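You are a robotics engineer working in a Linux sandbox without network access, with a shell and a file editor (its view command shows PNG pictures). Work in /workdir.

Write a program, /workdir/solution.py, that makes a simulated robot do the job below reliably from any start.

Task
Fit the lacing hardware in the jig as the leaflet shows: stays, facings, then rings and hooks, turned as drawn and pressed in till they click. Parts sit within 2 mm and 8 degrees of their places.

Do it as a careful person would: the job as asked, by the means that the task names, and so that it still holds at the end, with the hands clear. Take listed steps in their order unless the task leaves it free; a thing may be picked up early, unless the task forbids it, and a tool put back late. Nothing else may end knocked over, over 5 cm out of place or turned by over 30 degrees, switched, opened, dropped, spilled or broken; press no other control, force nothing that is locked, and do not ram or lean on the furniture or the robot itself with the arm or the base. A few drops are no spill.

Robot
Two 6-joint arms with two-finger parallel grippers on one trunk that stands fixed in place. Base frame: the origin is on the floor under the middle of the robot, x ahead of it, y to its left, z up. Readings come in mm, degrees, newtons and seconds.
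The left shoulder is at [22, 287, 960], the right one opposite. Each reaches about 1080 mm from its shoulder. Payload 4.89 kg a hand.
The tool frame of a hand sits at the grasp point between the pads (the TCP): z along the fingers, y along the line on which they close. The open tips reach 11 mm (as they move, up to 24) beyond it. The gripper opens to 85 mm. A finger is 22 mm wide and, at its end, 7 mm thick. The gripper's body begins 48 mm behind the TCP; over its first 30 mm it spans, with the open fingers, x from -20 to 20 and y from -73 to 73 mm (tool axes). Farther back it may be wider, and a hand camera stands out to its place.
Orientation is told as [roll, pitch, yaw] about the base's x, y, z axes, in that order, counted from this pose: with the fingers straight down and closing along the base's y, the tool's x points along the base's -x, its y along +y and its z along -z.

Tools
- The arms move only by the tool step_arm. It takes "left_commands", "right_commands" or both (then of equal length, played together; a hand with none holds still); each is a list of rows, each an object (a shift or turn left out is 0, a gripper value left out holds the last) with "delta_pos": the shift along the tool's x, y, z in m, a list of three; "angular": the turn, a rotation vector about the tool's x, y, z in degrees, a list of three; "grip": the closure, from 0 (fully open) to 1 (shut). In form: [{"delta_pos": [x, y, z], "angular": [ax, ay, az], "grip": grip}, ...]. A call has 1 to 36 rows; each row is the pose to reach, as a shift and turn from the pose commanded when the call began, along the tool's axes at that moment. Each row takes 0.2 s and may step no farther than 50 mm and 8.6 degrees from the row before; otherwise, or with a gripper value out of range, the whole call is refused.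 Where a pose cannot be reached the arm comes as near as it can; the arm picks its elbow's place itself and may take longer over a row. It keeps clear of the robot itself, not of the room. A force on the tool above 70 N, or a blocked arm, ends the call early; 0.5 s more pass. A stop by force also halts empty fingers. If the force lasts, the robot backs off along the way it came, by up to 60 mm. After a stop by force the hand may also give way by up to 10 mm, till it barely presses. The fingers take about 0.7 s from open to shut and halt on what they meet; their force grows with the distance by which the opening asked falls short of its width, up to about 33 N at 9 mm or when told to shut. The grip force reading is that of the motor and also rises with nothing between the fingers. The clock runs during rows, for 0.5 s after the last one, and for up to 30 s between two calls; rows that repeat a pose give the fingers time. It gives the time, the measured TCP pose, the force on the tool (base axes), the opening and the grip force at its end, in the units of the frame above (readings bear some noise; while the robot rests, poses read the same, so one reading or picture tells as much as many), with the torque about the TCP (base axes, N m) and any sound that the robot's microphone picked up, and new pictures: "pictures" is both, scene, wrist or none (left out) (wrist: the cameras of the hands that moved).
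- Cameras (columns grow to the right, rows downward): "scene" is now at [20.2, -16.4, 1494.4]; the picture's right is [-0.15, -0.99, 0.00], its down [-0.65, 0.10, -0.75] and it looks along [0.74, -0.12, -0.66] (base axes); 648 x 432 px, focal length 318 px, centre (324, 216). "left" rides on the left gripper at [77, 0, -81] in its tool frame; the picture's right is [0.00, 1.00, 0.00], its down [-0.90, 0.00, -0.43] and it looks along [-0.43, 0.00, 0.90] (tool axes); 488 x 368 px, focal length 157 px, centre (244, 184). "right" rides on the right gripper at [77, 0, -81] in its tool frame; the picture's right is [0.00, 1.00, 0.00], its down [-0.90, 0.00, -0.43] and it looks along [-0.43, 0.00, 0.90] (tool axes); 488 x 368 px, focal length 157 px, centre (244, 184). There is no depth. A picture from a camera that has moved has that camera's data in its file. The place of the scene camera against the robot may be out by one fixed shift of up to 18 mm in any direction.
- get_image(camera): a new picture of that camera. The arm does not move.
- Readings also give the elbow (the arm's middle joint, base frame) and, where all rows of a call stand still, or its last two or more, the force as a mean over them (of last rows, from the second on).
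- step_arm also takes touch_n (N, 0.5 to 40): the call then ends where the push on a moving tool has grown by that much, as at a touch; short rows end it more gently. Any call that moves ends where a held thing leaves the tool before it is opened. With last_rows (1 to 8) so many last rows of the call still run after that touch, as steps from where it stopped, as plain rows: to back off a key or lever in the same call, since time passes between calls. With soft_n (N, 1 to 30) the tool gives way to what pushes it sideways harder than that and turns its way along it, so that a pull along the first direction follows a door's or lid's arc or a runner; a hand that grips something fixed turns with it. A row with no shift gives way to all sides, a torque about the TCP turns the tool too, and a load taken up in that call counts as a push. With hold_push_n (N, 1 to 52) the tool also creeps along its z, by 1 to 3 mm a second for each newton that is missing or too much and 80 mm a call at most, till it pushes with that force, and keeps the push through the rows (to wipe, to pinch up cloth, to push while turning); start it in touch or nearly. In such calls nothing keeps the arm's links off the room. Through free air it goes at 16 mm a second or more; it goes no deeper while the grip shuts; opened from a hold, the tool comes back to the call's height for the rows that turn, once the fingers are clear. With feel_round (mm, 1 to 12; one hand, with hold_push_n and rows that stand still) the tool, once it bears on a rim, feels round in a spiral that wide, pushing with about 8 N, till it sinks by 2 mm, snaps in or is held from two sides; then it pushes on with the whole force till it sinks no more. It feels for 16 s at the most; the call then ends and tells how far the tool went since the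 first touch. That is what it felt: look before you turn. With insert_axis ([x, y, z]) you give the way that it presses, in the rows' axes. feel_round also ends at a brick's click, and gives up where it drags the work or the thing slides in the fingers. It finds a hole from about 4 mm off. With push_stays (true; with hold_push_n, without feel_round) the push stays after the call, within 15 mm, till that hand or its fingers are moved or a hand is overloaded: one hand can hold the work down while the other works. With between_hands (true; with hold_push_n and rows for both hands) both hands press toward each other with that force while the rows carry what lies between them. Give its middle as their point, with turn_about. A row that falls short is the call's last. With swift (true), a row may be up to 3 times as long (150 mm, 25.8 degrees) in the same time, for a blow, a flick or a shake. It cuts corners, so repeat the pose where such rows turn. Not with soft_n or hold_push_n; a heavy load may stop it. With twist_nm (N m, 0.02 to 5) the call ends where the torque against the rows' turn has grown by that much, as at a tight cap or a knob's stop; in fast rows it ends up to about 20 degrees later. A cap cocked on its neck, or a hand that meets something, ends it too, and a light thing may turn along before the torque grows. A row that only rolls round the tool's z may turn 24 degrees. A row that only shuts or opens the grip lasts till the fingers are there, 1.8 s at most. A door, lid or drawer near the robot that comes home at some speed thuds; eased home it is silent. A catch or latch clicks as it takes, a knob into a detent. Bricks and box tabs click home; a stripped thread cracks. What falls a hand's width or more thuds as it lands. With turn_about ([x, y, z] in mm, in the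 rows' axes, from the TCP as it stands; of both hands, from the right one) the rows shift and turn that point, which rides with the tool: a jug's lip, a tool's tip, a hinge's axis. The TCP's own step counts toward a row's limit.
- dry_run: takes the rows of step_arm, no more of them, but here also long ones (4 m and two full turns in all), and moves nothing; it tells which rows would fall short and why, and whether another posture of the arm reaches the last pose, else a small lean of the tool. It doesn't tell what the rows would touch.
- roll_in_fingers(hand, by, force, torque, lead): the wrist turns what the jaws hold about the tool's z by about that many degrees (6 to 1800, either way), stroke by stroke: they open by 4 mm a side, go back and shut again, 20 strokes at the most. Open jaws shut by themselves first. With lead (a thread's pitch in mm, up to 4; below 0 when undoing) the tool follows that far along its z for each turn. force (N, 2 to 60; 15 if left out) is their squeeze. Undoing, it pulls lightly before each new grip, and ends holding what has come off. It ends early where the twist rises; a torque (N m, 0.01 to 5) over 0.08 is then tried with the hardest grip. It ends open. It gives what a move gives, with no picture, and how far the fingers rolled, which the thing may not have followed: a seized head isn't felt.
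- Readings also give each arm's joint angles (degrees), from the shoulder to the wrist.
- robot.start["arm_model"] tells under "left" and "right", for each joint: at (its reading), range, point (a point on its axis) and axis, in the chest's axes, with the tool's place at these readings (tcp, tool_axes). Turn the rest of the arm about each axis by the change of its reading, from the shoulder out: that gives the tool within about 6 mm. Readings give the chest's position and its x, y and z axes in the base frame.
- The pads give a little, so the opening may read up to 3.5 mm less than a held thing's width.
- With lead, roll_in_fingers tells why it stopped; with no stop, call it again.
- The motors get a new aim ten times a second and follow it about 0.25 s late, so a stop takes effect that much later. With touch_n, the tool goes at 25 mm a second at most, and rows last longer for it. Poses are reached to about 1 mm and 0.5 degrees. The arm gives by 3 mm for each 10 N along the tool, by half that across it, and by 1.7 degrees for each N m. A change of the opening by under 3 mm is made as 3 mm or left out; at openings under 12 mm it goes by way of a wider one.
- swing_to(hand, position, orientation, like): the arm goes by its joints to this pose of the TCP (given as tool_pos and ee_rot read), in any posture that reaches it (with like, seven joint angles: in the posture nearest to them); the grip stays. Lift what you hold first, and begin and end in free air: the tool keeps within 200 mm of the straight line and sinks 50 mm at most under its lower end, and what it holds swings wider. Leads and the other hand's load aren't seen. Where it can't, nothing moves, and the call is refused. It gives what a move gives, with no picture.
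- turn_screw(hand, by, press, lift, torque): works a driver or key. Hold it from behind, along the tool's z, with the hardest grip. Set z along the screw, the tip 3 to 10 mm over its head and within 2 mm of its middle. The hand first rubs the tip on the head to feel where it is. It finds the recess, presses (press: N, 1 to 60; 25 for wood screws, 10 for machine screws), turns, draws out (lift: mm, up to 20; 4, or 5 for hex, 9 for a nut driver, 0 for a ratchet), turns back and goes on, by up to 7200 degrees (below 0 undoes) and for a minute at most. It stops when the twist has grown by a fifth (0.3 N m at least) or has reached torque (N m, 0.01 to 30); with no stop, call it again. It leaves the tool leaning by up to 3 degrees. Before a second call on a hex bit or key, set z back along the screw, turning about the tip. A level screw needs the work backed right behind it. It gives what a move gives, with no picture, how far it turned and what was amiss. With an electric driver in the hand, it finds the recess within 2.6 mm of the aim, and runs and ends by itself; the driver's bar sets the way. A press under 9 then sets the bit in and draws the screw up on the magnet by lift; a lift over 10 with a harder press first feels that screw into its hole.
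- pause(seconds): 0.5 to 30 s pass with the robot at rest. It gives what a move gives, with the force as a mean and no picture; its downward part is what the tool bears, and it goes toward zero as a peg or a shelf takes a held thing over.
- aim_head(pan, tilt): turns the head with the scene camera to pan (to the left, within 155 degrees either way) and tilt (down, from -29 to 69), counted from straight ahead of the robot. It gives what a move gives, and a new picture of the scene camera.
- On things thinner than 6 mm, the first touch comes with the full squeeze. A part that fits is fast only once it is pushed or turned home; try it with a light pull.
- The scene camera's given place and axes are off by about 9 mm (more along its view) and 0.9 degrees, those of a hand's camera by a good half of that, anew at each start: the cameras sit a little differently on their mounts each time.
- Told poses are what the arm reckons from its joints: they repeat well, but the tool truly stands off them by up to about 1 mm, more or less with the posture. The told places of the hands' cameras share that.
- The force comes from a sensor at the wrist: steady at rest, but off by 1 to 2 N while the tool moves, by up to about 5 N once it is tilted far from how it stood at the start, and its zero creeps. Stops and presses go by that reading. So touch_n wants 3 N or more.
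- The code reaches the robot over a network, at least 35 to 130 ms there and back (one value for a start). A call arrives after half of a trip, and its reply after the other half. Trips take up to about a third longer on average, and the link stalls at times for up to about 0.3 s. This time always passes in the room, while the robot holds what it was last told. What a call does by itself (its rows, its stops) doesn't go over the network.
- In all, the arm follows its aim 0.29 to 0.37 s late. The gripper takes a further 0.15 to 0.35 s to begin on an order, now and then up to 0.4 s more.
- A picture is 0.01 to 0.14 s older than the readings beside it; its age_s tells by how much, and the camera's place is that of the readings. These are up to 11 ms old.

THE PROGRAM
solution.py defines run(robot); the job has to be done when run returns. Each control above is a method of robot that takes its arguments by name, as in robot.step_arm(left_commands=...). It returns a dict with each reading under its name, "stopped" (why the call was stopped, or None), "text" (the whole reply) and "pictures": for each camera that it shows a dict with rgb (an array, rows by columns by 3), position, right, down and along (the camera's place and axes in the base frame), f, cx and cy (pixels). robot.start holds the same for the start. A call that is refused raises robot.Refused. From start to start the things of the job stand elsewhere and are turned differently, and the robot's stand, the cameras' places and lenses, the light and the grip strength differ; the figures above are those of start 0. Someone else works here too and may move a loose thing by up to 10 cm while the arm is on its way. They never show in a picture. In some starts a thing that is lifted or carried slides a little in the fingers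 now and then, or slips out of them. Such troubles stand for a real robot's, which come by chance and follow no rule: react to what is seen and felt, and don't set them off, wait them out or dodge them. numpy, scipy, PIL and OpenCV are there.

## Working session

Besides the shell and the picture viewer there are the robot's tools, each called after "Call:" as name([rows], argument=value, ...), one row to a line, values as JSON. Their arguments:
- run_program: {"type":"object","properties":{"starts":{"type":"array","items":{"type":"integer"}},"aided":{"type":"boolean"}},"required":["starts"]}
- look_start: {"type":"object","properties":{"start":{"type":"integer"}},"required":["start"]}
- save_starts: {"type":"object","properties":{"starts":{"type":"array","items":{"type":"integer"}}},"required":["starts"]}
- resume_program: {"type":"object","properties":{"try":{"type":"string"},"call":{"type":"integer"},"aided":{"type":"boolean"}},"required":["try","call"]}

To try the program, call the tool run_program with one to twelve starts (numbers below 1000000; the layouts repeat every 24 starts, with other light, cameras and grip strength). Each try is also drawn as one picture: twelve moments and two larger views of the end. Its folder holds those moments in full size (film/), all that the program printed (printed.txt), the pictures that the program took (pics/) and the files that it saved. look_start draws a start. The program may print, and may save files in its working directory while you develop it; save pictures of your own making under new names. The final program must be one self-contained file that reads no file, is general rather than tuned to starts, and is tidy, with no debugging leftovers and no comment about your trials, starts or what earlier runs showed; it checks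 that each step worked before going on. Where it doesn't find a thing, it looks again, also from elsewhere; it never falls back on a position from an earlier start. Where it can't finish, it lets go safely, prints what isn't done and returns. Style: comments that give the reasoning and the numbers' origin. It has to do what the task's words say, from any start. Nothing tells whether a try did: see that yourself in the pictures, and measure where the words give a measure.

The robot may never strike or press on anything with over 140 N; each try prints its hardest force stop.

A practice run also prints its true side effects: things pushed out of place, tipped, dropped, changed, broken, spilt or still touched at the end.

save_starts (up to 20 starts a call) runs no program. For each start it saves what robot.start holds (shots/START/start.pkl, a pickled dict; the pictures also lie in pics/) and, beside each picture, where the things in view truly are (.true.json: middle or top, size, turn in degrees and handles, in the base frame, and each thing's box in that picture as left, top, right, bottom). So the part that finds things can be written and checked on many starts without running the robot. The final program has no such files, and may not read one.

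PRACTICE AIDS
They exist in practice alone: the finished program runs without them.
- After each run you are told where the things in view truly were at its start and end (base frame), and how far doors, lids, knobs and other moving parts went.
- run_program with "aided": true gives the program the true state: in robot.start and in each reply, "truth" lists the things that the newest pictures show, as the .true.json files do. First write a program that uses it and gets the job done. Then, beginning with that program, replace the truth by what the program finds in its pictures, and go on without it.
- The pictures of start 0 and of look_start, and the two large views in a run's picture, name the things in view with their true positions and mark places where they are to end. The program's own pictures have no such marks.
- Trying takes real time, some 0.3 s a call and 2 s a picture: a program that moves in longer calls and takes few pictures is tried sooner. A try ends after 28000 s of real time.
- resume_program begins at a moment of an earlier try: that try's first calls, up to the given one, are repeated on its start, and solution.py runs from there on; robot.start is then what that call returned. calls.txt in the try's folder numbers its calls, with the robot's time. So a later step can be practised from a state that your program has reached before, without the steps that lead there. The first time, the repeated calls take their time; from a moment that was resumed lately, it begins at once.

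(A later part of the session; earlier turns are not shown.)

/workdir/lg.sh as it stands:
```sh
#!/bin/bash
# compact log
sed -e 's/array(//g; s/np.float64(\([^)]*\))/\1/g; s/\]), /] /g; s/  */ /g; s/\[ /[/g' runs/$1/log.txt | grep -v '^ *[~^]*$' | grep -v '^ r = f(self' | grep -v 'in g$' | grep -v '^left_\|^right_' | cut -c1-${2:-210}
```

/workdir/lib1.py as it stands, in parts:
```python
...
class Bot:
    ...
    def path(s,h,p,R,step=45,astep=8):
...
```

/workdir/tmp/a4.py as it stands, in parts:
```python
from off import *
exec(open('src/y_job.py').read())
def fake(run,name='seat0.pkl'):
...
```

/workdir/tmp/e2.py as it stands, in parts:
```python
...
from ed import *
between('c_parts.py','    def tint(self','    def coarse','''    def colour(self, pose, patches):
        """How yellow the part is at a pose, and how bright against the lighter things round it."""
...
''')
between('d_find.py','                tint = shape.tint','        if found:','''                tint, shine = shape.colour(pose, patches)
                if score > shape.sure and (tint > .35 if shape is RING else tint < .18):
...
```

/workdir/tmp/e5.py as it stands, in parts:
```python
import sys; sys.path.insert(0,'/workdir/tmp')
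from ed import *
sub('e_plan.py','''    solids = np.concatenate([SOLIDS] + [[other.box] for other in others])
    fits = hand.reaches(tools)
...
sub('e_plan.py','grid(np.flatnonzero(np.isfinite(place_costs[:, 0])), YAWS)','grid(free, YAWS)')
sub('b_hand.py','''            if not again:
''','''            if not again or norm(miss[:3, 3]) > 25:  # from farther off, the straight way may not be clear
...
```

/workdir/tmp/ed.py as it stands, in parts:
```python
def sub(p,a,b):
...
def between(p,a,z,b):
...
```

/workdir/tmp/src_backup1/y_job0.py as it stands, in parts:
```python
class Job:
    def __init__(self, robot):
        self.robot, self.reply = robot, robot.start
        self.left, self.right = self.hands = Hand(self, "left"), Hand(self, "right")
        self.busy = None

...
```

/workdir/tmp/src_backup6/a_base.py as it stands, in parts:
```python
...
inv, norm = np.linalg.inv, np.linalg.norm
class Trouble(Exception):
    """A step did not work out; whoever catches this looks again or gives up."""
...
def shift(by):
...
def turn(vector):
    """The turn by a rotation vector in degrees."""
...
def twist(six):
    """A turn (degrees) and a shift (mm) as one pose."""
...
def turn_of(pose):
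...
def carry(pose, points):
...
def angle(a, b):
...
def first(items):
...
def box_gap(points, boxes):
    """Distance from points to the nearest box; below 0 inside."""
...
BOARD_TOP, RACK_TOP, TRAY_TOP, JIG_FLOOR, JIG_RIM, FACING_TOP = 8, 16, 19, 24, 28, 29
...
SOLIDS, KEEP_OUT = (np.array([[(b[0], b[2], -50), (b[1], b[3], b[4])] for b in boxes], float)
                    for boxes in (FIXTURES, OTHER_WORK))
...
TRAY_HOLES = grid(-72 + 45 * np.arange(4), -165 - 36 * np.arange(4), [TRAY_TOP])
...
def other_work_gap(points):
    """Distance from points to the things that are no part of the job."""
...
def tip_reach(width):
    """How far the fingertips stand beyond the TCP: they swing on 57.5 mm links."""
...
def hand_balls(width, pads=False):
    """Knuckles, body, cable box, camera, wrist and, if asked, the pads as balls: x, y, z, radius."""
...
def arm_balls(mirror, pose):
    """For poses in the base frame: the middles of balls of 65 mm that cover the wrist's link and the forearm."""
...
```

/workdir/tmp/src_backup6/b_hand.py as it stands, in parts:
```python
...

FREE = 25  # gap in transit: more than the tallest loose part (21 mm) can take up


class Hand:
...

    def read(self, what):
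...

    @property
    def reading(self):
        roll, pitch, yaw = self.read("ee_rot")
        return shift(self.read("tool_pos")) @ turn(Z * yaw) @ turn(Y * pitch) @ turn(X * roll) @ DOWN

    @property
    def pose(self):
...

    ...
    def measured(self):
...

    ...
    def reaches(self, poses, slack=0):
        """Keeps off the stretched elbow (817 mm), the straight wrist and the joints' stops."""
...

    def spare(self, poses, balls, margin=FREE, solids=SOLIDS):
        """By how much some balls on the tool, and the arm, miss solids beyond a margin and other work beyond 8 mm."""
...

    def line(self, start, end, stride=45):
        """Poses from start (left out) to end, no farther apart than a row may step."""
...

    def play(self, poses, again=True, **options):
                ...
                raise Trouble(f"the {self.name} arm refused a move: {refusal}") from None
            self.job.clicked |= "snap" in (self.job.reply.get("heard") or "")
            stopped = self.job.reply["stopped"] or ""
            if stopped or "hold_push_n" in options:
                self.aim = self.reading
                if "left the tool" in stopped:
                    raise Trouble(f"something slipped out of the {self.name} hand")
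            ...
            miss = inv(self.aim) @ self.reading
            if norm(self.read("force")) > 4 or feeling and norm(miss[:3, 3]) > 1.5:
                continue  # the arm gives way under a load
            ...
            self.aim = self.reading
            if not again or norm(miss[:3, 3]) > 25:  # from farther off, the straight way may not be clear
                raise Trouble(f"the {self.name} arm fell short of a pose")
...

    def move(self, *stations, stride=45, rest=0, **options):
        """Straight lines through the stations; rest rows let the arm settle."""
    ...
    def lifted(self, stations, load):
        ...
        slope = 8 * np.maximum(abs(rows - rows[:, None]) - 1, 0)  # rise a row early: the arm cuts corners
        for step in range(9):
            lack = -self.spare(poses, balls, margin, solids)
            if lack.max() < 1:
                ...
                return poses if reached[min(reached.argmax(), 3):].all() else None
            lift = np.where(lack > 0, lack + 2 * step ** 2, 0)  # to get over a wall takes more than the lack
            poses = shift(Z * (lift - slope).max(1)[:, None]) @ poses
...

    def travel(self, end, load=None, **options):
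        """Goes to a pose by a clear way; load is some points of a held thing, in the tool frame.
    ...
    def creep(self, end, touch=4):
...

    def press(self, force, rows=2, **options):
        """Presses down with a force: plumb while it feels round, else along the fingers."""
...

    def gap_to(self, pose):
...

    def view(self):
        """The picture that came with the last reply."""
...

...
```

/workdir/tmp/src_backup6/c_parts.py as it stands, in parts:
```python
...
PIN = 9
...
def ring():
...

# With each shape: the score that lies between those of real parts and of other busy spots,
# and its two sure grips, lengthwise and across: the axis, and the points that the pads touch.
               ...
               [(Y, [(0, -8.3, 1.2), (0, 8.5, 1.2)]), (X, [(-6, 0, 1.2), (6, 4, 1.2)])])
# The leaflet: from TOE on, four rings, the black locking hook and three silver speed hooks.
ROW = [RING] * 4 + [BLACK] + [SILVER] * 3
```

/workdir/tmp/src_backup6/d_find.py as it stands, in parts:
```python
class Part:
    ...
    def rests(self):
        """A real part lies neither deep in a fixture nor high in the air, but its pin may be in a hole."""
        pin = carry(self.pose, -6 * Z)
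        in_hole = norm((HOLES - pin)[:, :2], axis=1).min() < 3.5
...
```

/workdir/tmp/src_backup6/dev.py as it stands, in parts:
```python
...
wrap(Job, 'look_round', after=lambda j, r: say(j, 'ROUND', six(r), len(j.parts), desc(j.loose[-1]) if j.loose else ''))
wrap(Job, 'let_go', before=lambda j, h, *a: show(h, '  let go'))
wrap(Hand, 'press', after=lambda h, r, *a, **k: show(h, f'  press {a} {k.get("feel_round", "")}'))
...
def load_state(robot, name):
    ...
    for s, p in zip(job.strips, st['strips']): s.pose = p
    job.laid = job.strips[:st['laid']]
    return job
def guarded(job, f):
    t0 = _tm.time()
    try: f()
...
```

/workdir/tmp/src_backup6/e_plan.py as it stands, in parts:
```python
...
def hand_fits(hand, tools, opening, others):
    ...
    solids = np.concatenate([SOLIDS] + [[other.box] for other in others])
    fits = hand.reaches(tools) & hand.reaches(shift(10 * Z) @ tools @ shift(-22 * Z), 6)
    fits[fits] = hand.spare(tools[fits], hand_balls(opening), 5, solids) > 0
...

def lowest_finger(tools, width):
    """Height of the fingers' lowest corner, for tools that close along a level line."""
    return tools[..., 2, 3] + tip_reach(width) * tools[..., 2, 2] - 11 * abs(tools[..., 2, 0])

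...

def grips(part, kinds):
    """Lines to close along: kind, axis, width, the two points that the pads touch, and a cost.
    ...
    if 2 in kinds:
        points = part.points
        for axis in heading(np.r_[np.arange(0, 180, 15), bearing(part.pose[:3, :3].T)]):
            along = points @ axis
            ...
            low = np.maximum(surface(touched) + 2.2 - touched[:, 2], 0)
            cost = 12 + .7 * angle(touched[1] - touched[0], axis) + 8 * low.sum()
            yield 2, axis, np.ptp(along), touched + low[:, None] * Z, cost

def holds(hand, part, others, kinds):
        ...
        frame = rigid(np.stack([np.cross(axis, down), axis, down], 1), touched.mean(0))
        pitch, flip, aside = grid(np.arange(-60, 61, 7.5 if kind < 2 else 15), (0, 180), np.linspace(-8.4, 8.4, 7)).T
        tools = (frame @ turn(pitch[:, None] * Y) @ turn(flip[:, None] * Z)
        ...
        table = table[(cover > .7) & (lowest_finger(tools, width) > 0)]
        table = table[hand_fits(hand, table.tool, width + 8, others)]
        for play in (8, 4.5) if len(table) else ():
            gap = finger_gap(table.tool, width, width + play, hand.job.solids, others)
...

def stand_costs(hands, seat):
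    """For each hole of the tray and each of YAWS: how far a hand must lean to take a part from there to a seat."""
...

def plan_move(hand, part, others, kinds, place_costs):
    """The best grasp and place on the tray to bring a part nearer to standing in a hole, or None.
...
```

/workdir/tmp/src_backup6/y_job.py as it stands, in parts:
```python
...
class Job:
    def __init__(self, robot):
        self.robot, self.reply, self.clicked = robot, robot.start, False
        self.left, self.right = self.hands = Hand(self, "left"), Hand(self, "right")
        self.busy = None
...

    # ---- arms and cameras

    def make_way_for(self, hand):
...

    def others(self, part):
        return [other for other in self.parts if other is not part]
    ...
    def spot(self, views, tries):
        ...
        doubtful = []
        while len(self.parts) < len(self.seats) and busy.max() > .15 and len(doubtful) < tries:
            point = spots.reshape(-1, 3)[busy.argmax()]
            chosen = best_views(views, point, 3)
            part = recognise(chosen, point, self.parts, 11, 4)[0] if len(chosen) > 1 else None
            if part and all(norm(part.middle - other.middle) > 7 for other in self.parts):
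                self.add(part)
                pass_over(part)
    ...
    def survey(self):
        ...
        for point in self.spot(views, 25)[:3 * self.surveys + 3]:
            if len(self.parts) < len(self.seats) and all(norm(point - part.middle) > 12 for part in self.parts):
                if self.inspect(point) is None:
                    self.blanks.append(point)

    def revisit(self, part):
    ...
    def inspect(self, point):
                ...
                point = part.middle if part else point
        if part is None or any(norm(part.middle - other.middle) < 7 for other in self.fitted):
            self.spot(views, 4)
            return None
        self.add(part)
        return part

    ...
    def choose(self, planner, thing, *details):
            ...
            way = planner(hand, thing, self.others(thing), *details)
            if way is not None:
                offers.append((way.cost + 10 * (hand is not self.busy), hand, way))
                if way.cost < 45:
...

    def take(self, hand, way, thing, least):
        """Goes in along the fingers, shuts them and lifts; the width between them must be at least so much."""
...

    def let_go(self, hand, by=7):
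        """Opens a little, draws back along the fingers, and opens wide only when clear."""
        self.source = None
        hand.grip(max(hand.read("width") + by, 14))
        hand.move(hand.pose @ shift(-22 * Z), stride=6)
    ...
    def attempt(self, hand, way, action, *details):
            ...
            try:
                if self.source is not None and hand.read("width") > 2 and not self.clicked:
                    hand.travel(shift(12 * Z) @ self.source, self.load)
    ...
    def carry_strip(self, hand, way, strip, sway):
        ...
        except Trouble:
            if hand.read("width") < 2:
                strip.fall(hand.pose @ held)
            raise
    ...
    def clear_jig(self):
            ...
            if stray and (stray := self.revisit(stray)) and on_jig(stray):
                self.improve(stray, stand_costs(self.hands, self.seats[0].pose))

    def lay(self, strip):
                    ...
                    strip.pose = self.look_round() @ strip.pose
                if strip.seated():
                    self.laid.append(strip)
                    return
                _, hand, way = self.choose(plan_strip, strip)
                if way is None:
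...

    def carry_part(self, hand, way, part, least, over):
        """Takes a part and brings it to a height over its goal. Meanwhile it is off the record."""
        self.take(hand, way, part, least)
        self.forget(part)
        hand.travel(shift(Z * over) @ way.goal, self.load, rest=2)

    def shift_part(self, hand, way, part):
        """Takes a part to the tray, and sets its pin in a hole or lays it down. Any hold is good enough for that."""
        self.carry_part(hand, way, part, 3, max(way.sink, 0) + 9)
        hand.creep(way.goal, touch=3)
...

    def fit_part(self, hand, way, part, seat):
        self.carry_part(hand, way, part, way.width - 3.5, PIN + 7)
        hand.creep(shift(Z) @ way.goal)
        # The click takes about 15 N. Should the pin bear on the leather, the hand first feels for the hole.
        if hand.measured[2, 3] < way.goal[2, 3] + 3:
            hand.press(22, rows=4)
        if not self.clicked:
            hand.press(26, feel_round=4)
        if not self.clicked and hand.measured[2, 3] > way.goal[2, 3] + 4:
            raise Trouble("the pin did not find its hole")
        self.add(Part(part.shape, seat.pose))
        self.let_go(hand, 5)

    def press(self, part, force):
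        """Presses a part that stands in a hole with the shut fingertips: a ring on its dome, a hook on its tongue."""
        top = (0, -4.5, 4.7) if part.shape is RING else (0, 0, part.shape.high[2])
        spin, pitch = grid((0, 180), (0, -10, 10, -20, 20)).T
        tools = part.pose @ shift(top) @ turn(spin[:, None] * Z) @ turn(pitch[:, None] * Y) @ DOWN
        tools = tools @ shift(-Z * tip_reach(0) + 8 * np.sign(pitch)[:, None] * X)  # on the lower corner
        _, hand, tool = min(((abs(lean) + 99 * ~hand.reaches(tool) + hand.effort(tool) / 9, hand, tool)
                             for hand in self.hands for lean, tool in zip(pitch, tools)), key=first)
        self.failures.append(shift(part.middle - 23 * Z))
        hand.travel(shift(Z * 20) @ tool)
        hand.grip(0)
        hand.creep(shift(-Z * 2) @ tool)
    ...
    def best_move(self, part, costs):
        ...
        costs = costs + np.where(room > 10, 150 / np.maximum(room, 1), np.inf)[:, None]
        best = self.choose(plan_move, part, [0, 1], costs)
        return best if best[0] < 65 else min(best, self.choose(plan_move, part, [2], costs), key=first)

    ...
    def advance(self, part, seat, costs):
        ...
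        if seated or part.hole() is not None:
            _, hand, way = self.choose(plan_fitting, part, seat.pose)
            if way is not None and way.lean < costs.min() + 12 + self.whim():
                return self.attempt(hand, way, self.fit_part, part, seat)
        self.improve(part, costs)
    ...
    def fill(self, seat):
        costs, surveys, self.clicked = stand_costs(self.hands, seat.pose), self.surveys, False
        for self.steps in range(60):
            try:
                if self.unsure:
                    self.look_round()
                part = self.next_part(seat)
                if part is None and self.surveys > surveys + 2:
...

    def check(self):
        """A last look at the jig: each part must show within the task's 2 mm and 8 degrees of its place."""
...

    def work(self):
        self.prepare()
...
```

```bash
cd /workdir && cat > tmp/e1.py <<'E'
import sys; sys.path.insert(0,'/workdir/tmp')
from ed import *
# ---- hand
between('b_hand.py','    def spare(self','    def line(','''    def spare(self, poses, balls, margin=FREE, solids=SOLIDS, berth=BERTH):
        """By how much balls on the tool, and the arm, miss solids beyond a margin and other work beyond a berth."""
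        arm = carry(inv(self.board), arm_balls(self.mirror, self.board @ poses))
        centres = np.concatenate([carry(poses, balls[:, :3]), arm], -2)
        gaps = np.minimum(box_gap(centres, solids) - margin, other_work_gap(centres) - berth)
        return (gaps - np.r_[balls[:, 3], [65] * arm.shape[-2]]).min(-1)

''')
sub('b_hand.py','''FREE = 25  # gap in transit: more than the tallest loose part (21 mm) can take up
''','''FREE = 25  # gap in transit: more than the tallest loose part (21 mm) can take up
BERTH = 8  # gap to what is no part of the job: more than the arm's model is out
''')
sub('b_hand.py','''            self.job.clicked |= "snap" in (self.job.reply.get("heard") or "")
''','''            self.job.listen()
''')
between('b_hand.py','''            if norm(self.read("force")) > 4 or feeling''','''            self.aim = self.reading
            if not again''','''            far, load = norm(miss[:3, 3]), norm(self.read("force"))
            if far < 4 + .3 * load and norm(turn_of(miss)) < 2.5:  # the arm gives by 0.3 mm a newton
                # The arm lands within 0.5 mm of its aim, by chance. A share of each
                # miss keeps our record of the aim from drifting, without chasing that.
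                if load < 4 and not (feeling and far > 1.5):
                    self.aim = self.aim @ twist(.3 * np.r_[turn_of(miss), miss[:3, 3]])
                continue
''')
sub('b_hand.py','if not again or norm(miss[:3, 3]) > 25:','if not again or far > 25:')
between('b_hand.py','''        for step in range(9):
            lack''','''            lift = np.where(lack''','''        # From a start that is too near other work or at the end of its reach, the arm has three rows to recover.
        berth = np.minimum(self.spare(poses[0], balls, 0, [], 0) + 5 * rows[:, None], BERTH)
        for step in range(9):
            lack = -self.spare(poses, balls, margin, solids, berth)
            if lack.max() < 1:
                return poses if self.reaches(poses, 12 + 9 * (rows < 3)).all() else None
''')
sub('b_hand.py','''    def view(self):''','''    def pinch(self, width):
        """Shuts lightly on a small part, step by step till it resists; gives the opening.

        Each mm asked too little makes 3.7 N. Under the full 33 N a part that slides would shoot across the bench.
        """
        for asked in np.arange(width - 3.2, -3.2, -3.2):
            if self.grip(max(asked, 0)) > asked + 1.6:
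                break
        return self.read("width")

    def holds_something(self):
        return self.read("width") > self.opening + 1.2

    def view(self):''')
# ---- shapes
between('c_parts.py','# With each shape: the score','# The leaflet: from TOE','''# With each shape: the score that lies between those of real parts and of other busy spots, and its sure
# grips: the axis, the points that the pads touch and a cost. Flat faces hold best; on its round loop a
# ring can flip over. The first two grips are near enough to the pin to press it in.
RING = Shape("ring", ring(), 19, [(X, [(-5.9, 0, 1.6), (5.9, 1, 1.6)], 0), (Y, [(0, -7.6, 1.6), (0, 21.1, 4.1)], 14),
                                  (X, [(-8.7, 10.5, 4.1), (8.7, 10.5, 4.1)], 18)])
BLACK = Shape("black hook", hook(6.8, 4.7, 11.7), 17,
              [(Y, [(0, -8.3, 1.6), (0, 8.5, 1.6)], 0), (X, [(-7, 0, 1.6), (7, 4, 1.6)], 4)])
SILVER = Shape("silver hook", hook(5.7, 3.3, 9.8), 13,
               [(Y, [(0, -8.3, 1.6), (0, 8.5, 1.6)], 0), (X, [(-6, 0, 1.6), (6, 4, 1.6)], 4)])
''')
# ---- plans
between('e_plan.py','''    fits = hand.reaches(tools) &''','''

def lowest_finger''','''    outside = shift(10 * Z) @ tools @ shift(-22 * Z)
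    fits = hand.reaches(tools) & hand.reaches(outside, 6)
    for poses in (tools, outside):
        fits[fits] = hand.spare(poses[fits], hand_balls(opening), 5, solids) > 0
    return fits
''')
between('e_plan.py','def grips(part, kinds):','''        points = part.points
        for axis''','''LOOSE_GRIP = 3


def grips(part, kinds):
    """Lines to close along: kind, axis, width, the two points that the pads touch, and a cost.

    The first kinds are the shape's sure grips. LOOSE_GRIP is any level line, to get a part out of a corner.
    """
    for kind, (axis, touched, cost) in enumerate(part.shape.grips):
        if kind in kinds:
            touched = np.array(touched)
            yield kind, part.pose[:3, :3] @ axis, np.ptp(touched @ axis), carry(part.pose, touched), cost
    if LOOSE_GRIP in kinds:
''')
sub('e_plan.py','''            cost = 12 + .7 * angle(touched[1] - touched[0], axis) + 8 * low.sum()
            yield 2, axis''','''            cost = 12 + part.shape.grips[-1][2] + .7 * angle(touched[1] - touched[0], axis) + 8 * low.sum()
            yield LOOSE_GRIP, axis''')
sub('e_plan.py','''7.5 if kind < 2 else 15''','''15 if kind == LOOSE_GRIP else 7.5''')
sub('e_plan.py','''        table = table[hand_fits(hand, table.tool, width + 8, others)]
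        for play''','''        # Where the part is wider than the grip, as a ring is at its loop, the pads must stay clear of it.
        wider = part.points[abs((part.points - touched.mean(0)) @ axis) > width / 2 + .6]
        if len(wider):
            x, _, z = np.moveaxis(carry(inv(table.tool), wider), -1, 0)
            table = table[np.maximum(abs(x) - 11, z - tip_reach(width)).min(1) > 1]
        table = table[hand_fits(hand, table.tool, width + 8, others)]
        for play''')
between('e_plan.py','def stand_costs(','def plan_move(','''def fittings(hand, part, others, seat):
    """The grasps from above of a standing part that also suit a seat in the jig, the best first."""
    tables = []
    for kind in (0, 1):
        grasps = holds(hand, part, others, [kind])
        if not len(grasps):
            continue
        width = grasps.width[0]
        grasps.goal = seat @ inv(part.pose) @ grasps.tool
        grasps.lean = angle(grasps.goal[:, :3, 2], -Z)
        grasps.cost += grasps.lean + abs(carry(inv(grasps.goal), seat[:3, 3])[:, 0])
        grasps = grasps[(grasps.lean < 35) & (lowest_finger(grasps.goal, width) > seat[2, 3] - .3)]
        grasps = grasps[hand_fits(hand, grasps.goal, 36, others)]
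        if len(grasps):
            tables.append(grasps[finger_gap(grasps.goal, width, width + 5, [], others) > .3])
    return Table.join(tables).best() if tables else []


def plan_fitting(hand, part, others, seat):
    grasps = fittings(hand, part, others, seat)
    return grasps[0] if len(grasps) else None


def stand_costs(hands, seat, fitted):
    """For each hole of the tray and each of YAWS: how much dearer than at best it is to fit a part from there."""
    stands = shift(TRAY_HOLES)[:, None, None] @ turn(YAWS[:, None, None] * Z) @ inv(seat.pose)
    costs = np.full((len(TRAY_HOLES), len(YAWS)), 200.)
    for hand in hands:
        grasps = fittings(hand, seat, fitted, seat.pose)
        if len(grasps):
            grasps = grasps[:150]
            costs = np.minimum(costs, np.where(hand.reaches(stands @ grasps.tool, -4), grasps.cost, 200).min(2))
    costs = np.max([np.roll(costs, step, 1) for step in (-1, 0, 1)], 0)  # a part turns a little as it drops in
    return np.minimum(costs - costs.min(), 50)


''')
sub('d_find.py','''        """A real part lies neither deep in a fixture nor high in the air, but its pin may be in a hole."""
''','''        """A real part lies neither in other work, deep in a fixture nor high in the air. Its pin may be in a hole."""
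        if box_gap(self.middle, KEEP_OUT) < 0:
            return False
''')
# ---- job
sub('y_job.py','''        self.robot, self.reply, self.clicked = robot, robot.start, False
''','''        self.robot, self.reply = robot, robot.start
        self.clicked, self.latched = False, 0  # whether the present part has clicked; how many are fast
''')
sub('y_job.py','''    # ---- arms and cameras
''','''    def listen(self):
        """A part snaps as it goes home, and pops if it is levered loose again."""
        heard = self.reply.get("heard") or ""
        self.clicked |= "snap" in heard
        self.latched += heard.count("snap") - heard.count("pop")

    # ---- arms and cameras
''')
sub('y_job.py','''    def others(self, part):''','''    @property
    def lacking(self):
        """Whether fewer parts of some kind are known than the two rows need."""
        return any(sum(part.shape is shape for part in self.parts) < 2 * ROW.count(shape) for shape in ROW)

    def others(self, part):''')
sub('y_job.py','''        while len(self.parts) < len(self.seats) and busy.max() > .15 and len(doubtful) < tries:
            point = spots.reshape(-1, 3)[busy.argmax()]
            chosen = best_views(views, point, 3)
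            part = recognise(chosen, point, self.parts, 11, 4)[0] if len(chosen) > 1 else None
            if part and all(norm(part.middle - other.middle) > 7 for other in self.parts):
''','''        while self.lacking and busy.max() > .15 and len(doubtful) < tries:
            point = spots.reshape(-1, 3)[busy.argmax()]
            chosen = best_views(views, point, 3)
            part = recognise(chosen, point, self.parts, 11, 4)[0] if len(chosen) > 1 else None
            # What looked like a part from afar but not from near by is only believed after another close look.
            known = [other.middle for other in self.parts] + self.blanks
            if part and all(norm(part.middle - place) > 7 for place in known):
''')
sub('y_job.py','''            if len(self.parts) < len(self.seats) and all(norm(point - part.middle) > 12 for part in self.parts):
                if self.inspect(point) is None:
                    self.blanks.append(point)
''','''            if self.lacking and all(norm(point - part.middle) > 12 for part in self.parts):
                self.inspect(point)
''')
sub('y_job.py','''        if part is None or any(norm(part.middle - other.middle) < 7 for other in self.fitted):
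            self.spot(views, 4)
''','''        if part is None or any(norm(part.middle - other.middle) < 7 for other in self.fitted):
            if surface(point) != TRAY_TOP:  # the tray has nothing that looks like a part
                self.blanks.append(point)
            self.spot(views, 4)
''')
between('y_job.py','    def take(self','    def let_go(','''    def reach_for(self, hand, way):
        """Goes in along the open fingers."""
        ready = way.tool @ shift(-20 * Z)
        hand.opening = way.opening
        hand.travel(shift(10 * Z) @ ready)
        hand.move(ready, stride=5, rest=1)
        hand.creep(way.tool)
        if hand.gap_to(way.tool) > 2.5:
            raise Trouble("the fingers met something on their way in")

    def take(self, hand, way, thing, least):
        """Grasps a thing and lifts it; the width between the fingers must be at least so much."""
        self.reach_for(hand, way)
        width = hand.pinch(way.width) if isinstance(thing, Part) else hand.grip(0)
        if hand.holds_something():
            self.source, self.load = hand.pose, carry(inv(way.tool), thing.points[::8])
        if not least < width < way.width + 3:
            self.source = None
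            raise Trouble(f"the fingers shut on {width:.1f} mm, not {way.width:.1f}")
        self.source, self.load = hand.pose, carry(inv(way.tool), thing.points[::8])
        hand.move(shift(13 * Z) @ hand.pose, stride=5)

'''.replace('''        if hand.holds_something():
            self.source, self.load = hand.pose, carry(inv(way.tool), thing.points[::8])
''','').replace('            self.source = None\n',''))
sub('y_job.py','''if self.source is not None and hand.read("width") > 2 and not self.clicked:''','''if self.source is not None and hand.holds_something() and not self.clicked:''')
sub('y_job.py','''            if hand.read("width") < 2:
                strip.fall''','''            if not hand.holds_something():
                strip.fall''')
sub('y_job.py','stand_costs(self.hands, self.seats[0].pose))','np.zeros((len(TRAY_HOLES), len(YAWS))))')
between('y_job.py','    def carry_part(self','    def shift_part(','''    def carry_part(self, hand, way, part, least, over):
        """Takes a part and brings it to a height over its goal. Meanwhile it is off the record."""
        self.take(hand, way, part, least)
        self.forget(part)
        hand.travel(shift(Z * over) @ way.goal, self.load, rest=2)
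        if not hand.holds_something() or hand.read("width") < least:
            raise Trouble(f"the {part.shape.name} has moved in the fingers")

''')
between('y_job.py','    def fit_part(self','    def press(self','''    def fit_part(self, hand, way, part, seat):
        self.carry_part(hand, way, part, way.width - 1.5, PIN + 7)
        hand.creep(shift(Z) @ way.goal)
        short = hand.measured[2, 3] - way.goal[2, 3]
        if short > PIN + 2 or hand.grip(0) < way.width - 2:
            raise Trouble(f"the {part.shape.name} does not stand in the fingers as it should")
        # The click takes about 15 N. Should the pin bear on the leather, the hand first feels for the hole.
        if short < 3:
            hand.press(22, rows=4)
        if not self.clicked:
            hand.press(26, feel_round=4)
        if not self.clicked and hand.measured[2, 3] > way.goal[2, 3] + 4:
            raise Trouble("the pin did not find its hole")
        self.add(Part(part.shape, seat.pose))
        self.let_go(hand, 5)

    def square(self, hand, way):
        """Grips a fitted part as it should stand, which turns it true, and presses it home once more."""
        self.reach_for(hand, way)
        hand.grip(0)
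        hand.press(22, rows=4)
        self.let_go(hand, 5)

''')
sub('y_job.py','''        best = self.choose(plan_move, part, [0, 1], costs)
        return best if best[0] < 65 else min(best, self.choose(plan_move, part, [2], costs), key=first)''','''        best = self.choose(plan_move, part, range(LOOSE_GRIP), costs)
        return best if best[0] < 65 else min(best, self.choose(plan_move, part, [LOOSE_GRIP], costs), key=first)''')
sub('y_job.py','''            if way is not None and way.lean < costs.min() + 12 + self.whim():
''','''            if way is not None:
''')
sub('y_job.py','''stand_costs(self.hands, seat.pose), self.surveys''','''stand_costs(self.hands, seat, self.fitted), self.surveys''')
sub('y_job.py','''                if self.unsure:
                    self.look_round()
''','''                if self.unsure or self.steps % 6 == 5:  # slow progress may mean that the board has slid
                    self.look_round()
''')
between('y_job.py','    def check(self):','    def work(self):','''    def faults(self):
        """The fitted parts that do not look right, judged more strictly than by the task's 2 mm and 8 degrees."""
        views, faults = self.sweep((-25, 25), (70, 0, -70), 110), []
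        for seat in self.fitted:
            patches = [close_up(view, seat.middle, self.others(seat)) for view in best_views(views, seat.middle, 3)]
            score, pose = seat.shape.settle(patches, seat.pose, [1, .5], (0, 0, 4, .7, .7, 0)) if patches else (0, 0)
            if (score < seat.shape.sure or norm((pose - seat.pose)[:3, 3]) > 1.8
                    or angle(pose[:3, 0], seat.pose[:3, 0]) > 5):
                faults.append(seat)
        return faults

    def check(self):
        """Looks the work over, and squares what is crooked; after a pop, which could be any part, all of them."""
        for _ in range(2):
            faults = self.faults() if self.latched >= len(self.fitted) else self.fitted
            if not faults:
                return
            for seat in faults:
                with contextlib.suppress(Trouble):
                    _, hand, way = self.choose(plan_fitting, seat, seat.pose)
                    if way is not None:
                        self.attempt(hand, way, self.square)
        for seat in self.faults():
            print(f"In doubt: the {seat.shape.name} at {seat.pose[:2, 3].round()} clicked, but does not look right.")

''')
E
python3 tmp/e1.py && cat > tmp/q.py <<'E'
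exec(open('/workdir/tmp/a4.py').read().split('if __name__')[0])
job=fake('026_start32','seat14.pkl'); job.steps=0; job.failures=[]
B=[h.board.copy() for h in job.hands]
for bx,by in ((832,80),(832,-20),(682,-70),(882,30)):
  for h,b in zip(job.hands,B): h.board=shift((bx-832,by-80,0))@b
  for k in (0,1,2,6,7,8,9,10,14,15):
    job.fitted=job.seats[:k]; seat=job.seats[k]; t=time.time()
    o=[]
    for hand in job.hands:
        g=fittings(hand,seat,job.fitted,seat.pose)
        o.append('-' if not len(g) else ' '.join(f'k{kk:.0f} l{g[g.kind==kk].lean[0]:.0f} c{g[g.kind==kk].cost[0]:.0f} a{carry(inv(g[g.kind==kk].goal[0]),seat.pose[:3,3])[0]:.0f}' for kk in np.unique(g.kind)))
    c=stand_costs(job.hands,seat,job.fitted)
    print(bx,by,k,o,f'{(c<1).mean():.2f} {(c<50).mean():.2f} {time.time()-t:.1f}s')
E
PYTHONPATH=$PYTHONPATH:. python3 tmp/q.py
```

```text
832 80 0 ['-', '-'] 1.00 1.00 0.1s
832 80 1 ['-', '-'] 1.00 1.00 0.2s
832 80 2 ['-', '-'] 1.00 1.00 0.2s
832 80 6 ['-', '-'] 1.00 1.00 0.3s
832 80 7 ['-', '-'] 1.00 1.00 0.3s
832 80 8 ['-', '-'] 1.00 1.00 0.2s
832 80 9 ['-', '-'] 1.00 1.00 0.3s
832 80 10 ['-', '-'] 1.00 1.00 0.2s
832 80 14 ['-', '-'] 1.00 1.00 0.2s
832 80 15 ['-', '-'] 1.00 1.00 0.3s
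832 -20 0 ['-', '-'] 1.00 1.00 0.2s
832 -20 1 ['-', '-'] 1.00 1.00 0.2s
832 -20 2 ['-', '-'] 1.00 1.00 0.2s
832 -20 6 ['-', '-'] 1.00 1.00 0.2s
832 -20 7 ['-', '-'] 1.00 1.00 0.2s
832 -20 8 ['-', '-'] 1.00 1.00 0.2s
832 -20 9 ['-', '-'] 1.00 1.00 0.3s
832 -20 10 ['-', '-'] 1.00 1.00 0.2s
832 -20 14 ['-', '-'] 1.00 1.00 0.2s
832 -20 15 ['-', '-'] 1.00 1.00 0.3s
682 -70 0 ['-', '-'] 1.00 1.00 0.2s
682 -70 1 ['-', '-'] 1.00 1.00 0.2s
682 -70 2 ['-', '-'] 1.00 1.00 0.2s
682 -70 6 ['-', '-'] 1.00 1.00 0.2s
682 -70 7 ['-', '-'] 1.00 1.00 0.2s
682 -70 8 ['-', '-'] 1.00 1.00 0.3s
682 -70 9 ['-', '-'] 1.00 1.00 0.5s
682 -70 10 ['-', '-'] 1.00 1.00 0.5s
682 -70 14 ['-', '-'] 1.00 1.00 0.3s
682 -70 15 ['-', '-'] 1.00 1.00 0.3s
882 30 0 ['-', '-'] 1.00 1.00 0.1s
882 30 1 ['-', '-'] 1.00 1.00 0.2s
882 30 2 ['-', '-'] 1.00 1.00 0.1s
882 30 6 ['-', '-'] 1.00 1.00 0.1s
882 30 7 ['-', '-'] 1.00 1.00 0.2s
882 30 8 ['-', '-'] 1.00 1.00 0.2s
882 30 9 ['-', '-'] 1.00 1.00 0.2s
882 30 10 ['-', '-'] 1.00 1.00 0.2s
882 30 14 ['-', '-'] 1.00 1.00 0.2s
882 30 15 ['-', '-'] 1.00 1.00 0.3s
```

```bash
cd /workdir && python3 - <<'E'
import sys; sys.path.insert(0,'/workdir/tmp')
from ed import *
sub('y_job.py','''                if strip.seated():
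                    self.laid.append(strip)
''','''                if strip.seated():
                    strip.pose = strip.seat
                    self.laid.append(strip)
''')
s=open('/workdir/tmp/q.py').read().replace("B=[h.board","print(job.solids[-4:,1,2]); job.solids[-4:,1,2]=26,26,29,29\nB=[h.board")
open('/workdir/tmp/q.py','w').write(s)
E
PYTHONPATH=$PYTHONPATH:. python3 tmp/q.py
```

```text
[26.91 27.12 29.63 32.14]
832 80 0 ['k0 l0 c27 a5 k1 l0 c38 a0', '-'] 0.14 0.38 0.3s
832 80 1 ['k0 l0 c27 a-5 k1 l0 c41 a0', '-'] 0.16 0.29 0.2s
832 80 2 ['k0 l0 c42 a8 k1 l0 c38 a0', '-'] 0.18 0.38 0.3s
832 80 6 ['k0 l0 c42 a8 k1 l0 c38 a0', '-'] 0.18 0.39 0.3s
832 80 7 ['k0 l0 c41 a5 k1 l0 c41 a0', 'k0 l0 c41 a5 k1 l0 c41 a0'] 1.00 1.00 0.5s
832 80 8 ['k0 l0 c24 a0', '-'] 0.19 0.29 0.4s
832 80 9 ['k0 l0 c24 a0', 'k0 l0 c24 a0'] 1.00 1.00 0.5s
832 80 10 ['k0 l0 c22 a0', 'k0 l15 c69 a9'] 0.19 0.85 0.5s
832 80 14 ['k0 l8 c47 a-9', 'k0 l8 c59 a-6'] 0.17 0.93 0.4s
832 80 15 ['k0 l0 c22 a0', 'k0 l0 c22 a0'] 1.00 1.00 0.4s
832 -20 0 ['k0 l0 c27 a5 k1 l0 c38 a0', 'k1 l15 c76 a9'] 0.01 0.92 0.2s
832 -20 1 ['k0 l0 c27 a5 k1 l0 c41 a0', 'k0 l0 c27 a5 k1 l0 c41 a0'] 1.00 1.00 0.4s
832 -20 2 ['k0 l0 c42 a8 k1 l0 c38 a0', 'k0 l8 c56 a-8 k1 l8 c61 a9'] 1.00 1.00 0.3s
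832 -20 6 ['k0 l8 c56 a-8 k1 l0 c38 a0', 'k0 l0 c44 a5 k1 l0 c38 a0'] 1.00 1.00 0.3s
832 -20 7 ['k0 l0 c41 a5 k1 l0 c41 a0', 'k0 l0 c41 a5 k1 l0 c41 a0'] 1.00 1.00 0.4s
832 -20 8 ['k0 l15 c65 a-9', 'k0 l0 c24 a0'] 1.00 1.00 0.4s
832 -20 9 ['k0 l0 c24 a0', 'k0 l0 c24 a0'] 1.00 1.00 0.5s
832 -20 10 ['k0 l15 c65 a-9', 'k0 l0 c22 a0'] 1.00 1.00 0.4s
832 -20 14 ['-', 'k0 l0 c22 a0'] 1.00 1.00 0.3s
832 -20 15 ['k0 l0 c22 a0', 'k0 l0 c22 a0'] 1.00 1.00 0.4s
682 -70 0 ['k0 l0 c27 a5 k1 l0 c38 a0', 'k0 l0 c27 a5 k1 l0 c38 a0'] 1.00 1.00 0.3s
682 -70 1 ['k0 l0 c27 a5 k1 l0 c41 a0', 'k0 l0 c27 a5 k1 l0 c41 a0'] 1.00 1.00 0.3s
682 -70 2 ['k0 l0 c42 a8 k1 l0 c38 a0', 'k0 l0 c42 a8 k1 l0 c38 a0'] 1.00 1.00 0.3s
682 -70 6 ['k0 l0 c42 a8 k1 l0 c38 a0', 'k0 l0 c42 a8 k1 l0 c38 a0'] 1.00 1.00 0.3s
682 -70 7 ['k0 l0 c41 a5 k1 l0 c41 a0', 'k0 l0 c41 a5 k1 l0 c41 a0'] 1.00 1.00 0.4s
682 -70 8 ['k0 l0 c24 a0', 'k0 l0 c24 a0'] 1.00 1.00 0.5s
682 -70 9 ['k0 l0 c24 a0', 'k0 l0 c24 a0'] 1.00 1.00 0.4s
682 -70 10 ['k0 l0 c22 a0', 'k0 l0 c22 a0'] 1.00 1.00 0.4s
682 -70 14 ['k0 l0 c22 a0', 'k0 l0 c22 a0'] 1.00 1.00 0.4s
682 -70 15 ['k0 l0 c22 a0', 'k0 l0 c22 a0'] 1.00 1.00 0.4s
882 30 0 ['k0 l8 c48 a8 k1 l0 c38 a0', '-'] 0.02 0.02 0.1s
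882 30 1 ['k0 l0 c27 a5 k1 l0 c41 a0', '-'] 0.05 0.05 0.2s
882 30 2 ['k0 l8 c56 a-8 k1 l0 c45 a6', '-'] 0.02 0.02 0.1s
882 30 6 ['k1 l15 c76 a-9', '-'] 0.02 0.02 0.1s
882 30 7 ['k0 l0 c41 a5 k1 l0 c41 a0', 'k1 l8 c71 a-6'] 0.78 0.80 0.2s
882 30 8 ['-', '-'] 1.00 1.00 0.2s
882 30 9 ['k0 l0 c24 a0', 'k0 l0 c24 a0'] 0.81 0.83 0.3s
882 30 10 ['-', '-'] 1.00 1.00 0.2s
882 30 14 ['-', '-'] 1.00 1.00 0.2s
882 30 15 ['k0 l8 c47 a9', 'k0 l0 c22 a0'] 0.81 0.94 0.4s
```

```bash
cd /workdir && python3 - <<'E'
import sys; sys.path.insert(0,'/workdir/tmp')
from ed import *
sub('c_parts.py','(0, 21.1, 4.1)], 14)','(0, 21.1, 4.1)], 20)')
sub('c_parts.py','(8.7, 10.5, 4.1)], 18)','(8.7, 10.5, 4.1)], 20)')
sub('y_job.py','''            _, hand, way = self.choose(plan_fitting, part, seat.pose)
            if way is not None:
                return''','''            cost, hand, way = self.choose(plan_fitting, part, seat.pose)
            if cost < self.choose(plan_fitting, seat, seat.pose)[0] + 25 + self.whim():  # else it should stand better
                return''')
sub('dev.py',"wrap(Job, 'let_go'","""wrap(Job, 'faults', after=lambda j, r: say(j, 'FAULTS', j.latched, [p.pose[:2, 3] for p in r]))
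wrap(Hand, 'grip', after=lambda h, r, w, **k: GRIPS and say(h.job, '    grip', w, r, h.read('grasp_force')))
GRIPS = False
wrap(Job, 'let_go'""")
sub('dev.py',"    job.laid = job.strips[:st['laid']]\n","    job.laid = job.strips[:st['laid']]\n    if st['laid'] == 4: job.solids[-4:, 1, 2] = 26, 26, 29, 29\n    job.latched = st['fitted']\n")
E
cat > exp2.py <<'E'
def run(robot):
    global GRIPS
    GRIPS = True
    job = load_state(robot, '/workdir/runs/026_start34/seat15.pkl')
    def work():
        job.fill(job.seats[15])
        job.check()
        job.left.look(job.left.overhead(np.array([0, 30, 30.]), 200, np.array([[0, 30, 30.]]))[1])
        print([(o['name'][:3], o['at'], o['yaw']) for o in truth(job) if 'ring' in o['name'] or 'hook' in o['name']])
    guarded(job, work)
E
./mk.sh exp2.py
```

```text
(no output)
```

Call:
resume_program(try="026_start34", call=639, aided=true)

```text
start 34: the program ran to its end; ended at 2417 s after 150 calls; force stops 0; side effects: none; picture: runs/028_start34/film.png
truly, at the start (base frame, mm): white backing stay middle [648.0, 171.0, 777.0], turned -90.0 degrees; leather facing middle [599.0, 171.0, 777.0], turned -90.0 degrees; white backing stay middle [716.0, 171.0, 777.0], turned 90.0 degrees; leather facing middle [765.0, 171.0, 777.0], turned 90.0 degrees; brass lace ring middle [582.0, -34.0, 768.0], turned -64.0 degrees; brass lace ring middle [562.0, -282.0, 765.0], turned 98.0 degrees; brass lace ring middle [579.0, -396.0, 765.0], turned -170.0 degrees; brass lace ring middle [615.0, -347.0, 778.0], turned -122.0 degrees; brass lace ring middle [662.0, -307.0, 778.0], turned -90.0 degrees; silver speed hook middle [572.0, -318.0, 769.0], turned 63.0 degrees; silver speed hook middle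 [636.0, -388.0, 766.0], turned 110.0 degrees; silver speed hook middle [665.0, -385.0, 769.0], turned 176.0 degrees; silver speed hook middle [582.0, -133.0, 774.0], turned 104.0 degrees; silver speed hook middle [738.0, -393.0, 766.0], turned -175.0 degrees; silver speed hook middle [573.0, -222.0, 770.0], turned 137.0 degrees; black locking hook middle [700.0, -270.0, 780.0], turned -27.0 degrees
truly, at the end (base frame, mm): leather facing middle [641.0, -71.0, 788.0], turned -90.0 degrees; leather facing middle [725.0, -71.0, 788.0], turned 90.0 degrees; brass lace ring middle [707.0, -10.0, 789.0], turned 89.0 degrees; brass lace ring middle [659.0, -34.0, 789.0], turned -91.0 degrees; brass lace ring middle [707.0, -58.0, 789.0], turned 90.0 degrees; brass lace ring middle [707.0, -33.0, 789.0], turned 86.0 degrees; brass lace ring middle [658.0, 13.0, 789.0], turned -98.0 degrees; brass lace ring middle [659.0, -58.0, 789.0], turned -89.0 degrees; brass lace ring middle [707.0, 14.0, 789.0], turned 90.0 degrees; brass lace ring middle [658.0, -10.0, 789.0], turned -90.0 degrees; silver speed hook middle [648.0, -130.0, 790.0], turned -89.0 degrees; silver speed hook middle [651.0, -106.0, 790.0], turned -90.0 degrees; silver speed hook middle [717.0, -130.0, 790.0], turned 90.0 degrees; silver speed hook middle [715.0, -106.0, 790.0], turned 89.0 degrees; silver speed hook middle [721.0, -154.0, 790.0], turned 90.0 degrees; black locking hook middle [713.0, -82.0, 791.0], turned 89.0 degrees
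truly, parts that move: count key slides from 0 (shut) to 6 (open) mm: -0 at the start, -0 to -0 on the way, -0 at the end; boot tongue turns from 0 (shut) to 75 (open) degrees: -0 at the start, -0 to -0 on the way, -0 at the end; zero key slides from 0 (shut) to 6 (open) mm: -0 at the start, -0 to -0 on the way, -0 at the end
END fitted 16 laid 4 sim 2417 real 393 cpu 38 mem 237
```

```bash
cd /workdir && ./lg.sh 028_start34 900 | cut -c1-900
```

```text
[1978 v0 c0] SEAT 15 silver hook
[1985 v2 c2] inspect [-17. -315.6 10. ] -> sil [-16. -314.8 9.1] yaw -178 t177 (2, 1.16) [('sil', [-16.8, -315. , 9.2] 176.0, 180)]
[1985 v2 c2] DO shift_part right pick 15 width 12 kind 1 cost 125.4 opening 20 pitch 65 lean 100.1 sink -9.5 aimed 0 hole 5
[2001 v2 c6] grip 8.8 11.9 14.4
[2002 v2 c7] took 11.9 at [-0.2 -0.2 0.1]
[2009 v2 c8] hover sil [-26.5 -201.4 37.4] yaw 15 t100 [('sil', [-26. , -201.9, 38.1] 19.0, 101)]
[2012 v2 c9] let go [-22.6 -217.6 40.6] F [3.5, 1.0, 3.3] w 11.9 
[2014 v2 c10] grip 18.9 19.1 0.1
[2027 v5 c14] inspect [-27. -201. 28.1] -> sil [-26.2 -204.1 27.6] yaw 18 t91 (3, 1.43) [('sil', [-27. , -204. , 27.1] 18.0, 90)]
[2027 v5 c14] DO shift_part right pick 8 width 12 kind 1 cost 45.5 opening 20 pitch -80 lean 3.7 sink 7.3 aimed 1 hole 0
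[2041 v5 c18] grip 8.8 11.9 10.8
[2042 v5 c19] took 11.9 at [0.1 0.3 -0.1]
[2050 v5 c20] hover sil [-71.3 -165. 37. ] yaw -120 t3 [('sil', [-71. , -165. , 37.1] -120.0, 3)]
[2053 v5 c21] let go [-86.2 -156.5 34.1] F [1.1, -1.6, 3.6] w 11.9 
[2054 v5 c22] grip 18.9 18.5 0.0
[2062 v7 c25] inspect [-71.4 -165.3 21.1] -> sil [-70.9 -165.1 19.4] yaw -122 t0 HOLE (2, 1.38) [('sil', [-71. , -165. , 19.1] -120.0, 0)]
[2062 v7 c25] DO fit_part right pick 0 width 16.8 kind 0 cost 22 opening 24.8 lean 0
[2078 v7 c29] grip 13.600000000000001 17.2 13.2
[2079 v7 c30] took 17.2 at [0.1 -0. -0.1]
trying again: something slipped out of the right hand
[2082 v7 c31] let go [-38.6 -83.8 69.1] F [-0.3, 0.7, 0.5] w 13.9 the held thing left the 
[2083 v7 c32] grip 20.9 20.8 0.1
[2099 v13 c39] ROUND [0. 0. 0. 0. 0. 0.] 16 sil [-43.1 -79.2 36. ] yaw 108 t112
[2108 v15 c41] inspect [-43.1 -79.2 36. ] -> sil [-42.9 -79.3 36. ] yaw 126 t110 (2, 1.84) [('sil', [-43.2, -79. , 36.1] 107.0, 108)]
[2108 v15 c41] DO shift_part right pick 60 width 16.8 kind 0 cost 90 opening 24.8 pitch -10 lean 39.9 sink 2.5 aimed 1 hole 6
[2130 v15 c46] grip 13.600000000000001 17.2 11.5
[2131 v15 c47] took 17.2 at [0.1 0. 0.1]
[2136 v15 c48] hover sil [-24.2 -232.1 35.3] yaw -120 t40 [('sil', [-25. , -232.9, 37.2] -126.0, 40)]
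[2139 v15 c49] let go [-29.6 -242.5 45.1] F [1.4, 2.3, 2.1] w 17.2 
[2140 v15 c50] grip 24.2 24.8 0.1
[2148 v17 c53] inspect [-24.2 -232.5 24. ] -> sil [-24.1 -232.8 24.3] yaw -115 t46 (2, 1.49) [('sil', [-24. , -233. , 24.2] -119.0, 46)]
[2148 v17 c53] DO shift_part right pick 3 width 16.8 kind 0 cost 26.4 opening 24.8 pitch -45 lean 1 sink 6.9 aimed 1 hole 6
[2160 v17 c57] grip 13.600000000000001 17.2 11.7
[2161 v17 c58] took 17.2 at [-0.1 -0.3 0.3]
trying again: something slipped out of the right hand
[2164 v17 c59] let go [-33.1 -243.8 60. ] F [1.2, 1.9, 1.7] w 13.5 the held thing left the 
[2165 v17 c60] grip 20.5 20.8 0.1
[2183 v23 c67] ROUND [0. 0. 0. 0. 0. 0.] 16 sil [-14.1 -210.7 25. ] yaw 72 t110
[2193 v25 c69] inspect [-14.1 -210.7 25. ] -> sil [-14.8 -210.3 26. ] yaw 101 t108 (2, 1.52) [('sil', [-14. , -210.9, 25.1] 67.0, 108)]
[2193 v25 c69] DO shift_part right pick 13 width 16.8 kind 0 cost 90.6 opening 24.8 pitch 80 lean 36.3 sink 3.2 aimed 1 hole 0
[2206 v25 c73] grip 13.600000000000001 17.2 12.3
[2207 v25 c74] took 17.2 at [-0.2 0.1 0. ]
[2212 v25 c75] hover sil [-67.7 -166.9 35.9] yaw -30 t36 [('sil', [-67. , -167. , 36.1] -19.0, 36)]
[2215 v25 c76] let go [-85.6 -157.2 36.7] F [0.1, -0.7, 1.9] w 17.2 the force on the tool ch 
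[2216 v25 c77] grip 24.2 24.4 0.1
[2229 v28 c81] inspect [-67.7 -167.3 23.6] -> sil [-59. -168.5 25.3] yaw 162 t108 (3, 1.27) [('sil', [-59. , -168. , 25.1] 160.0, 108)]
[2229 v28 c81] DO shift_part right pick 8 width 16.8 kind 0 cost 66.6 opening 24.8 pitch -75 lean 25.3 sink 6.2 aimed 1 hole 2
[2247 v28 c86] grip 13.600000000000001 16.8 12.2
[2248 v28 c87] took 16.8 at [0. -0. 0.3]
[2253 v28 c88] hover sil [-69. -238.5 36.9] yaw -30 t26 [('sil', [-68.9, -238. , 37.2] -29.0, 26)]
[2256 v28 c89] let go [-84.6 -229.3 38.2] F [1.0, -1.1, 1.6] w 16.8 the force on the tool ch 
[2258 v28 c90] grip 23.8 23.8 0.0
[2268 v30 c93] inspect [-68.9 -238.6 21.4] -> sil [-69.9 -238.2 23.3] yaw -33 t24 (2, 1.5) [('sil', [-69.9, -238. , 23.2] -30.0, 23)]
[2273 v30 c95] grip 0 0.0 33.7
[2279 v30 c97] press (5,) [-71. -236.9 56.4] F [-1.2, 0.9, 4.8] w 0.0 
[2280 v30 c98] PRESSED 5 False
[2288 v32 c100] inspect [-69.9 -238.2 23.3] -> sil [-71.1 -237.2 19.4] yaw -41 t0 HOLE (2, 1.42) [('sil', [-70.9, -237. , 19.2] -41.0, 0)]
[2288 v32 c100] DO fit_part right pick 0 width 16.8 kind 0 cost 31.8 opening 24.8 lean 0
[2300 v32 c104] grip 13.600000000000001 16.8 14.2
[2302 v32 c105] took 16.8 at [0.2 -0. -0.1]
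[2306 v32 c106] hover sil [-38.9 -84.4 45.6] yaw -90 t0 [('sil', [-39.2, -84. , 46.1] -90.0, 2)]
[2310 v32 c108] grip 0 16.8 41.7
[2312 v32 c109] press (22,) [-38.6 -83.8 53.7] F [-4.1, -1.6, 21.6] w 16.8 {'heard': 'snap'}
[2312 v32 c109] let go [-38.6 -83.8 53.7] F [-4.1, -1.6, 21.6] w 16.8 {'heard': 'snap'}
[2314 v32 c110] grip 21.8 21.4 0.1
[2330 v38 c118] FAULTS 16 [[-31., 84.])]
[2330 v38 c118] DO square right pick 0 width 28.7 kind 1 cost 64.7 opening 36.7 lean 0
[2341 v38 c122] grip 0 28.4 41.7
[2343 v38 c123] press (22,) [-24.3 83.6 53. ] F [-4.5, -2.6, 21.4] w 28.4 
[2343 v38 c123] let go [-24.3 83.6 53. ] F [-4.5, -2.6, 21.4] w 28.4 
[2344 v38 c124] grip 33.4 34.0 0.1
[2360 v44 c132] FAULTS 16 [[-31., 84.])]
[2360 v44 c132] DO square right pick 0 width 11.8 kind 0 cost 49.7 opening 16.3 lean 0
[2385 v44 c138] grip 0 12.5 41.9
[2387 v44 c139] press (22,) [-39.4 84.3 53.7] F [-5.6, -2.3, 21.9] w 12.5 
[2387 v44 c139] let go [-39.4 84.3 53.7] F [-5.6, -2.3, 21.9] w 12.5 
[2388 v44 c140] grip 17.5 17.5 0.3
[2404 v50 c148] FAULTS 16 [[31., 84.] [-31., 84.])]
In doubt: the ring at [31. 84.] clicked, but does not look right.
In doubt: the ring at [-31. 84.] clicked, but does not look right.
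[('bra', [25. , 59.9, 29. ] 89.0), ('bra', [-23. , 35.9, 29. ] -91.0), ('bra', [25. , 11.9, 29. ] 90.0), ('bra', [25. , 36.9, 29. ] 86.0), ('bra', [-24.1, 82.9, 29. ] -98.0), ('bra', [-23. , 11.9, 29. ] -89.0), ('bra', [24.9, 83.9, 29. ] 90.0), ('bra', [-24. , 59.9, 29. ] -90.0), ('sil', [-33.9, -60.2, 30. ] -89.0), ('sil', [-30.9, -36.2, 30. ] -90.0), ('sil', [-37.8, -84.2, 30. ] -90.0), ('sil', [35.1, -60.1, 30. ] 90.0), ('sil', [33.1, -36.1, 30. ] 89.0)]
END fitted 16 laid 4 sim 2417 real 393 cpu 38 mem 237
```

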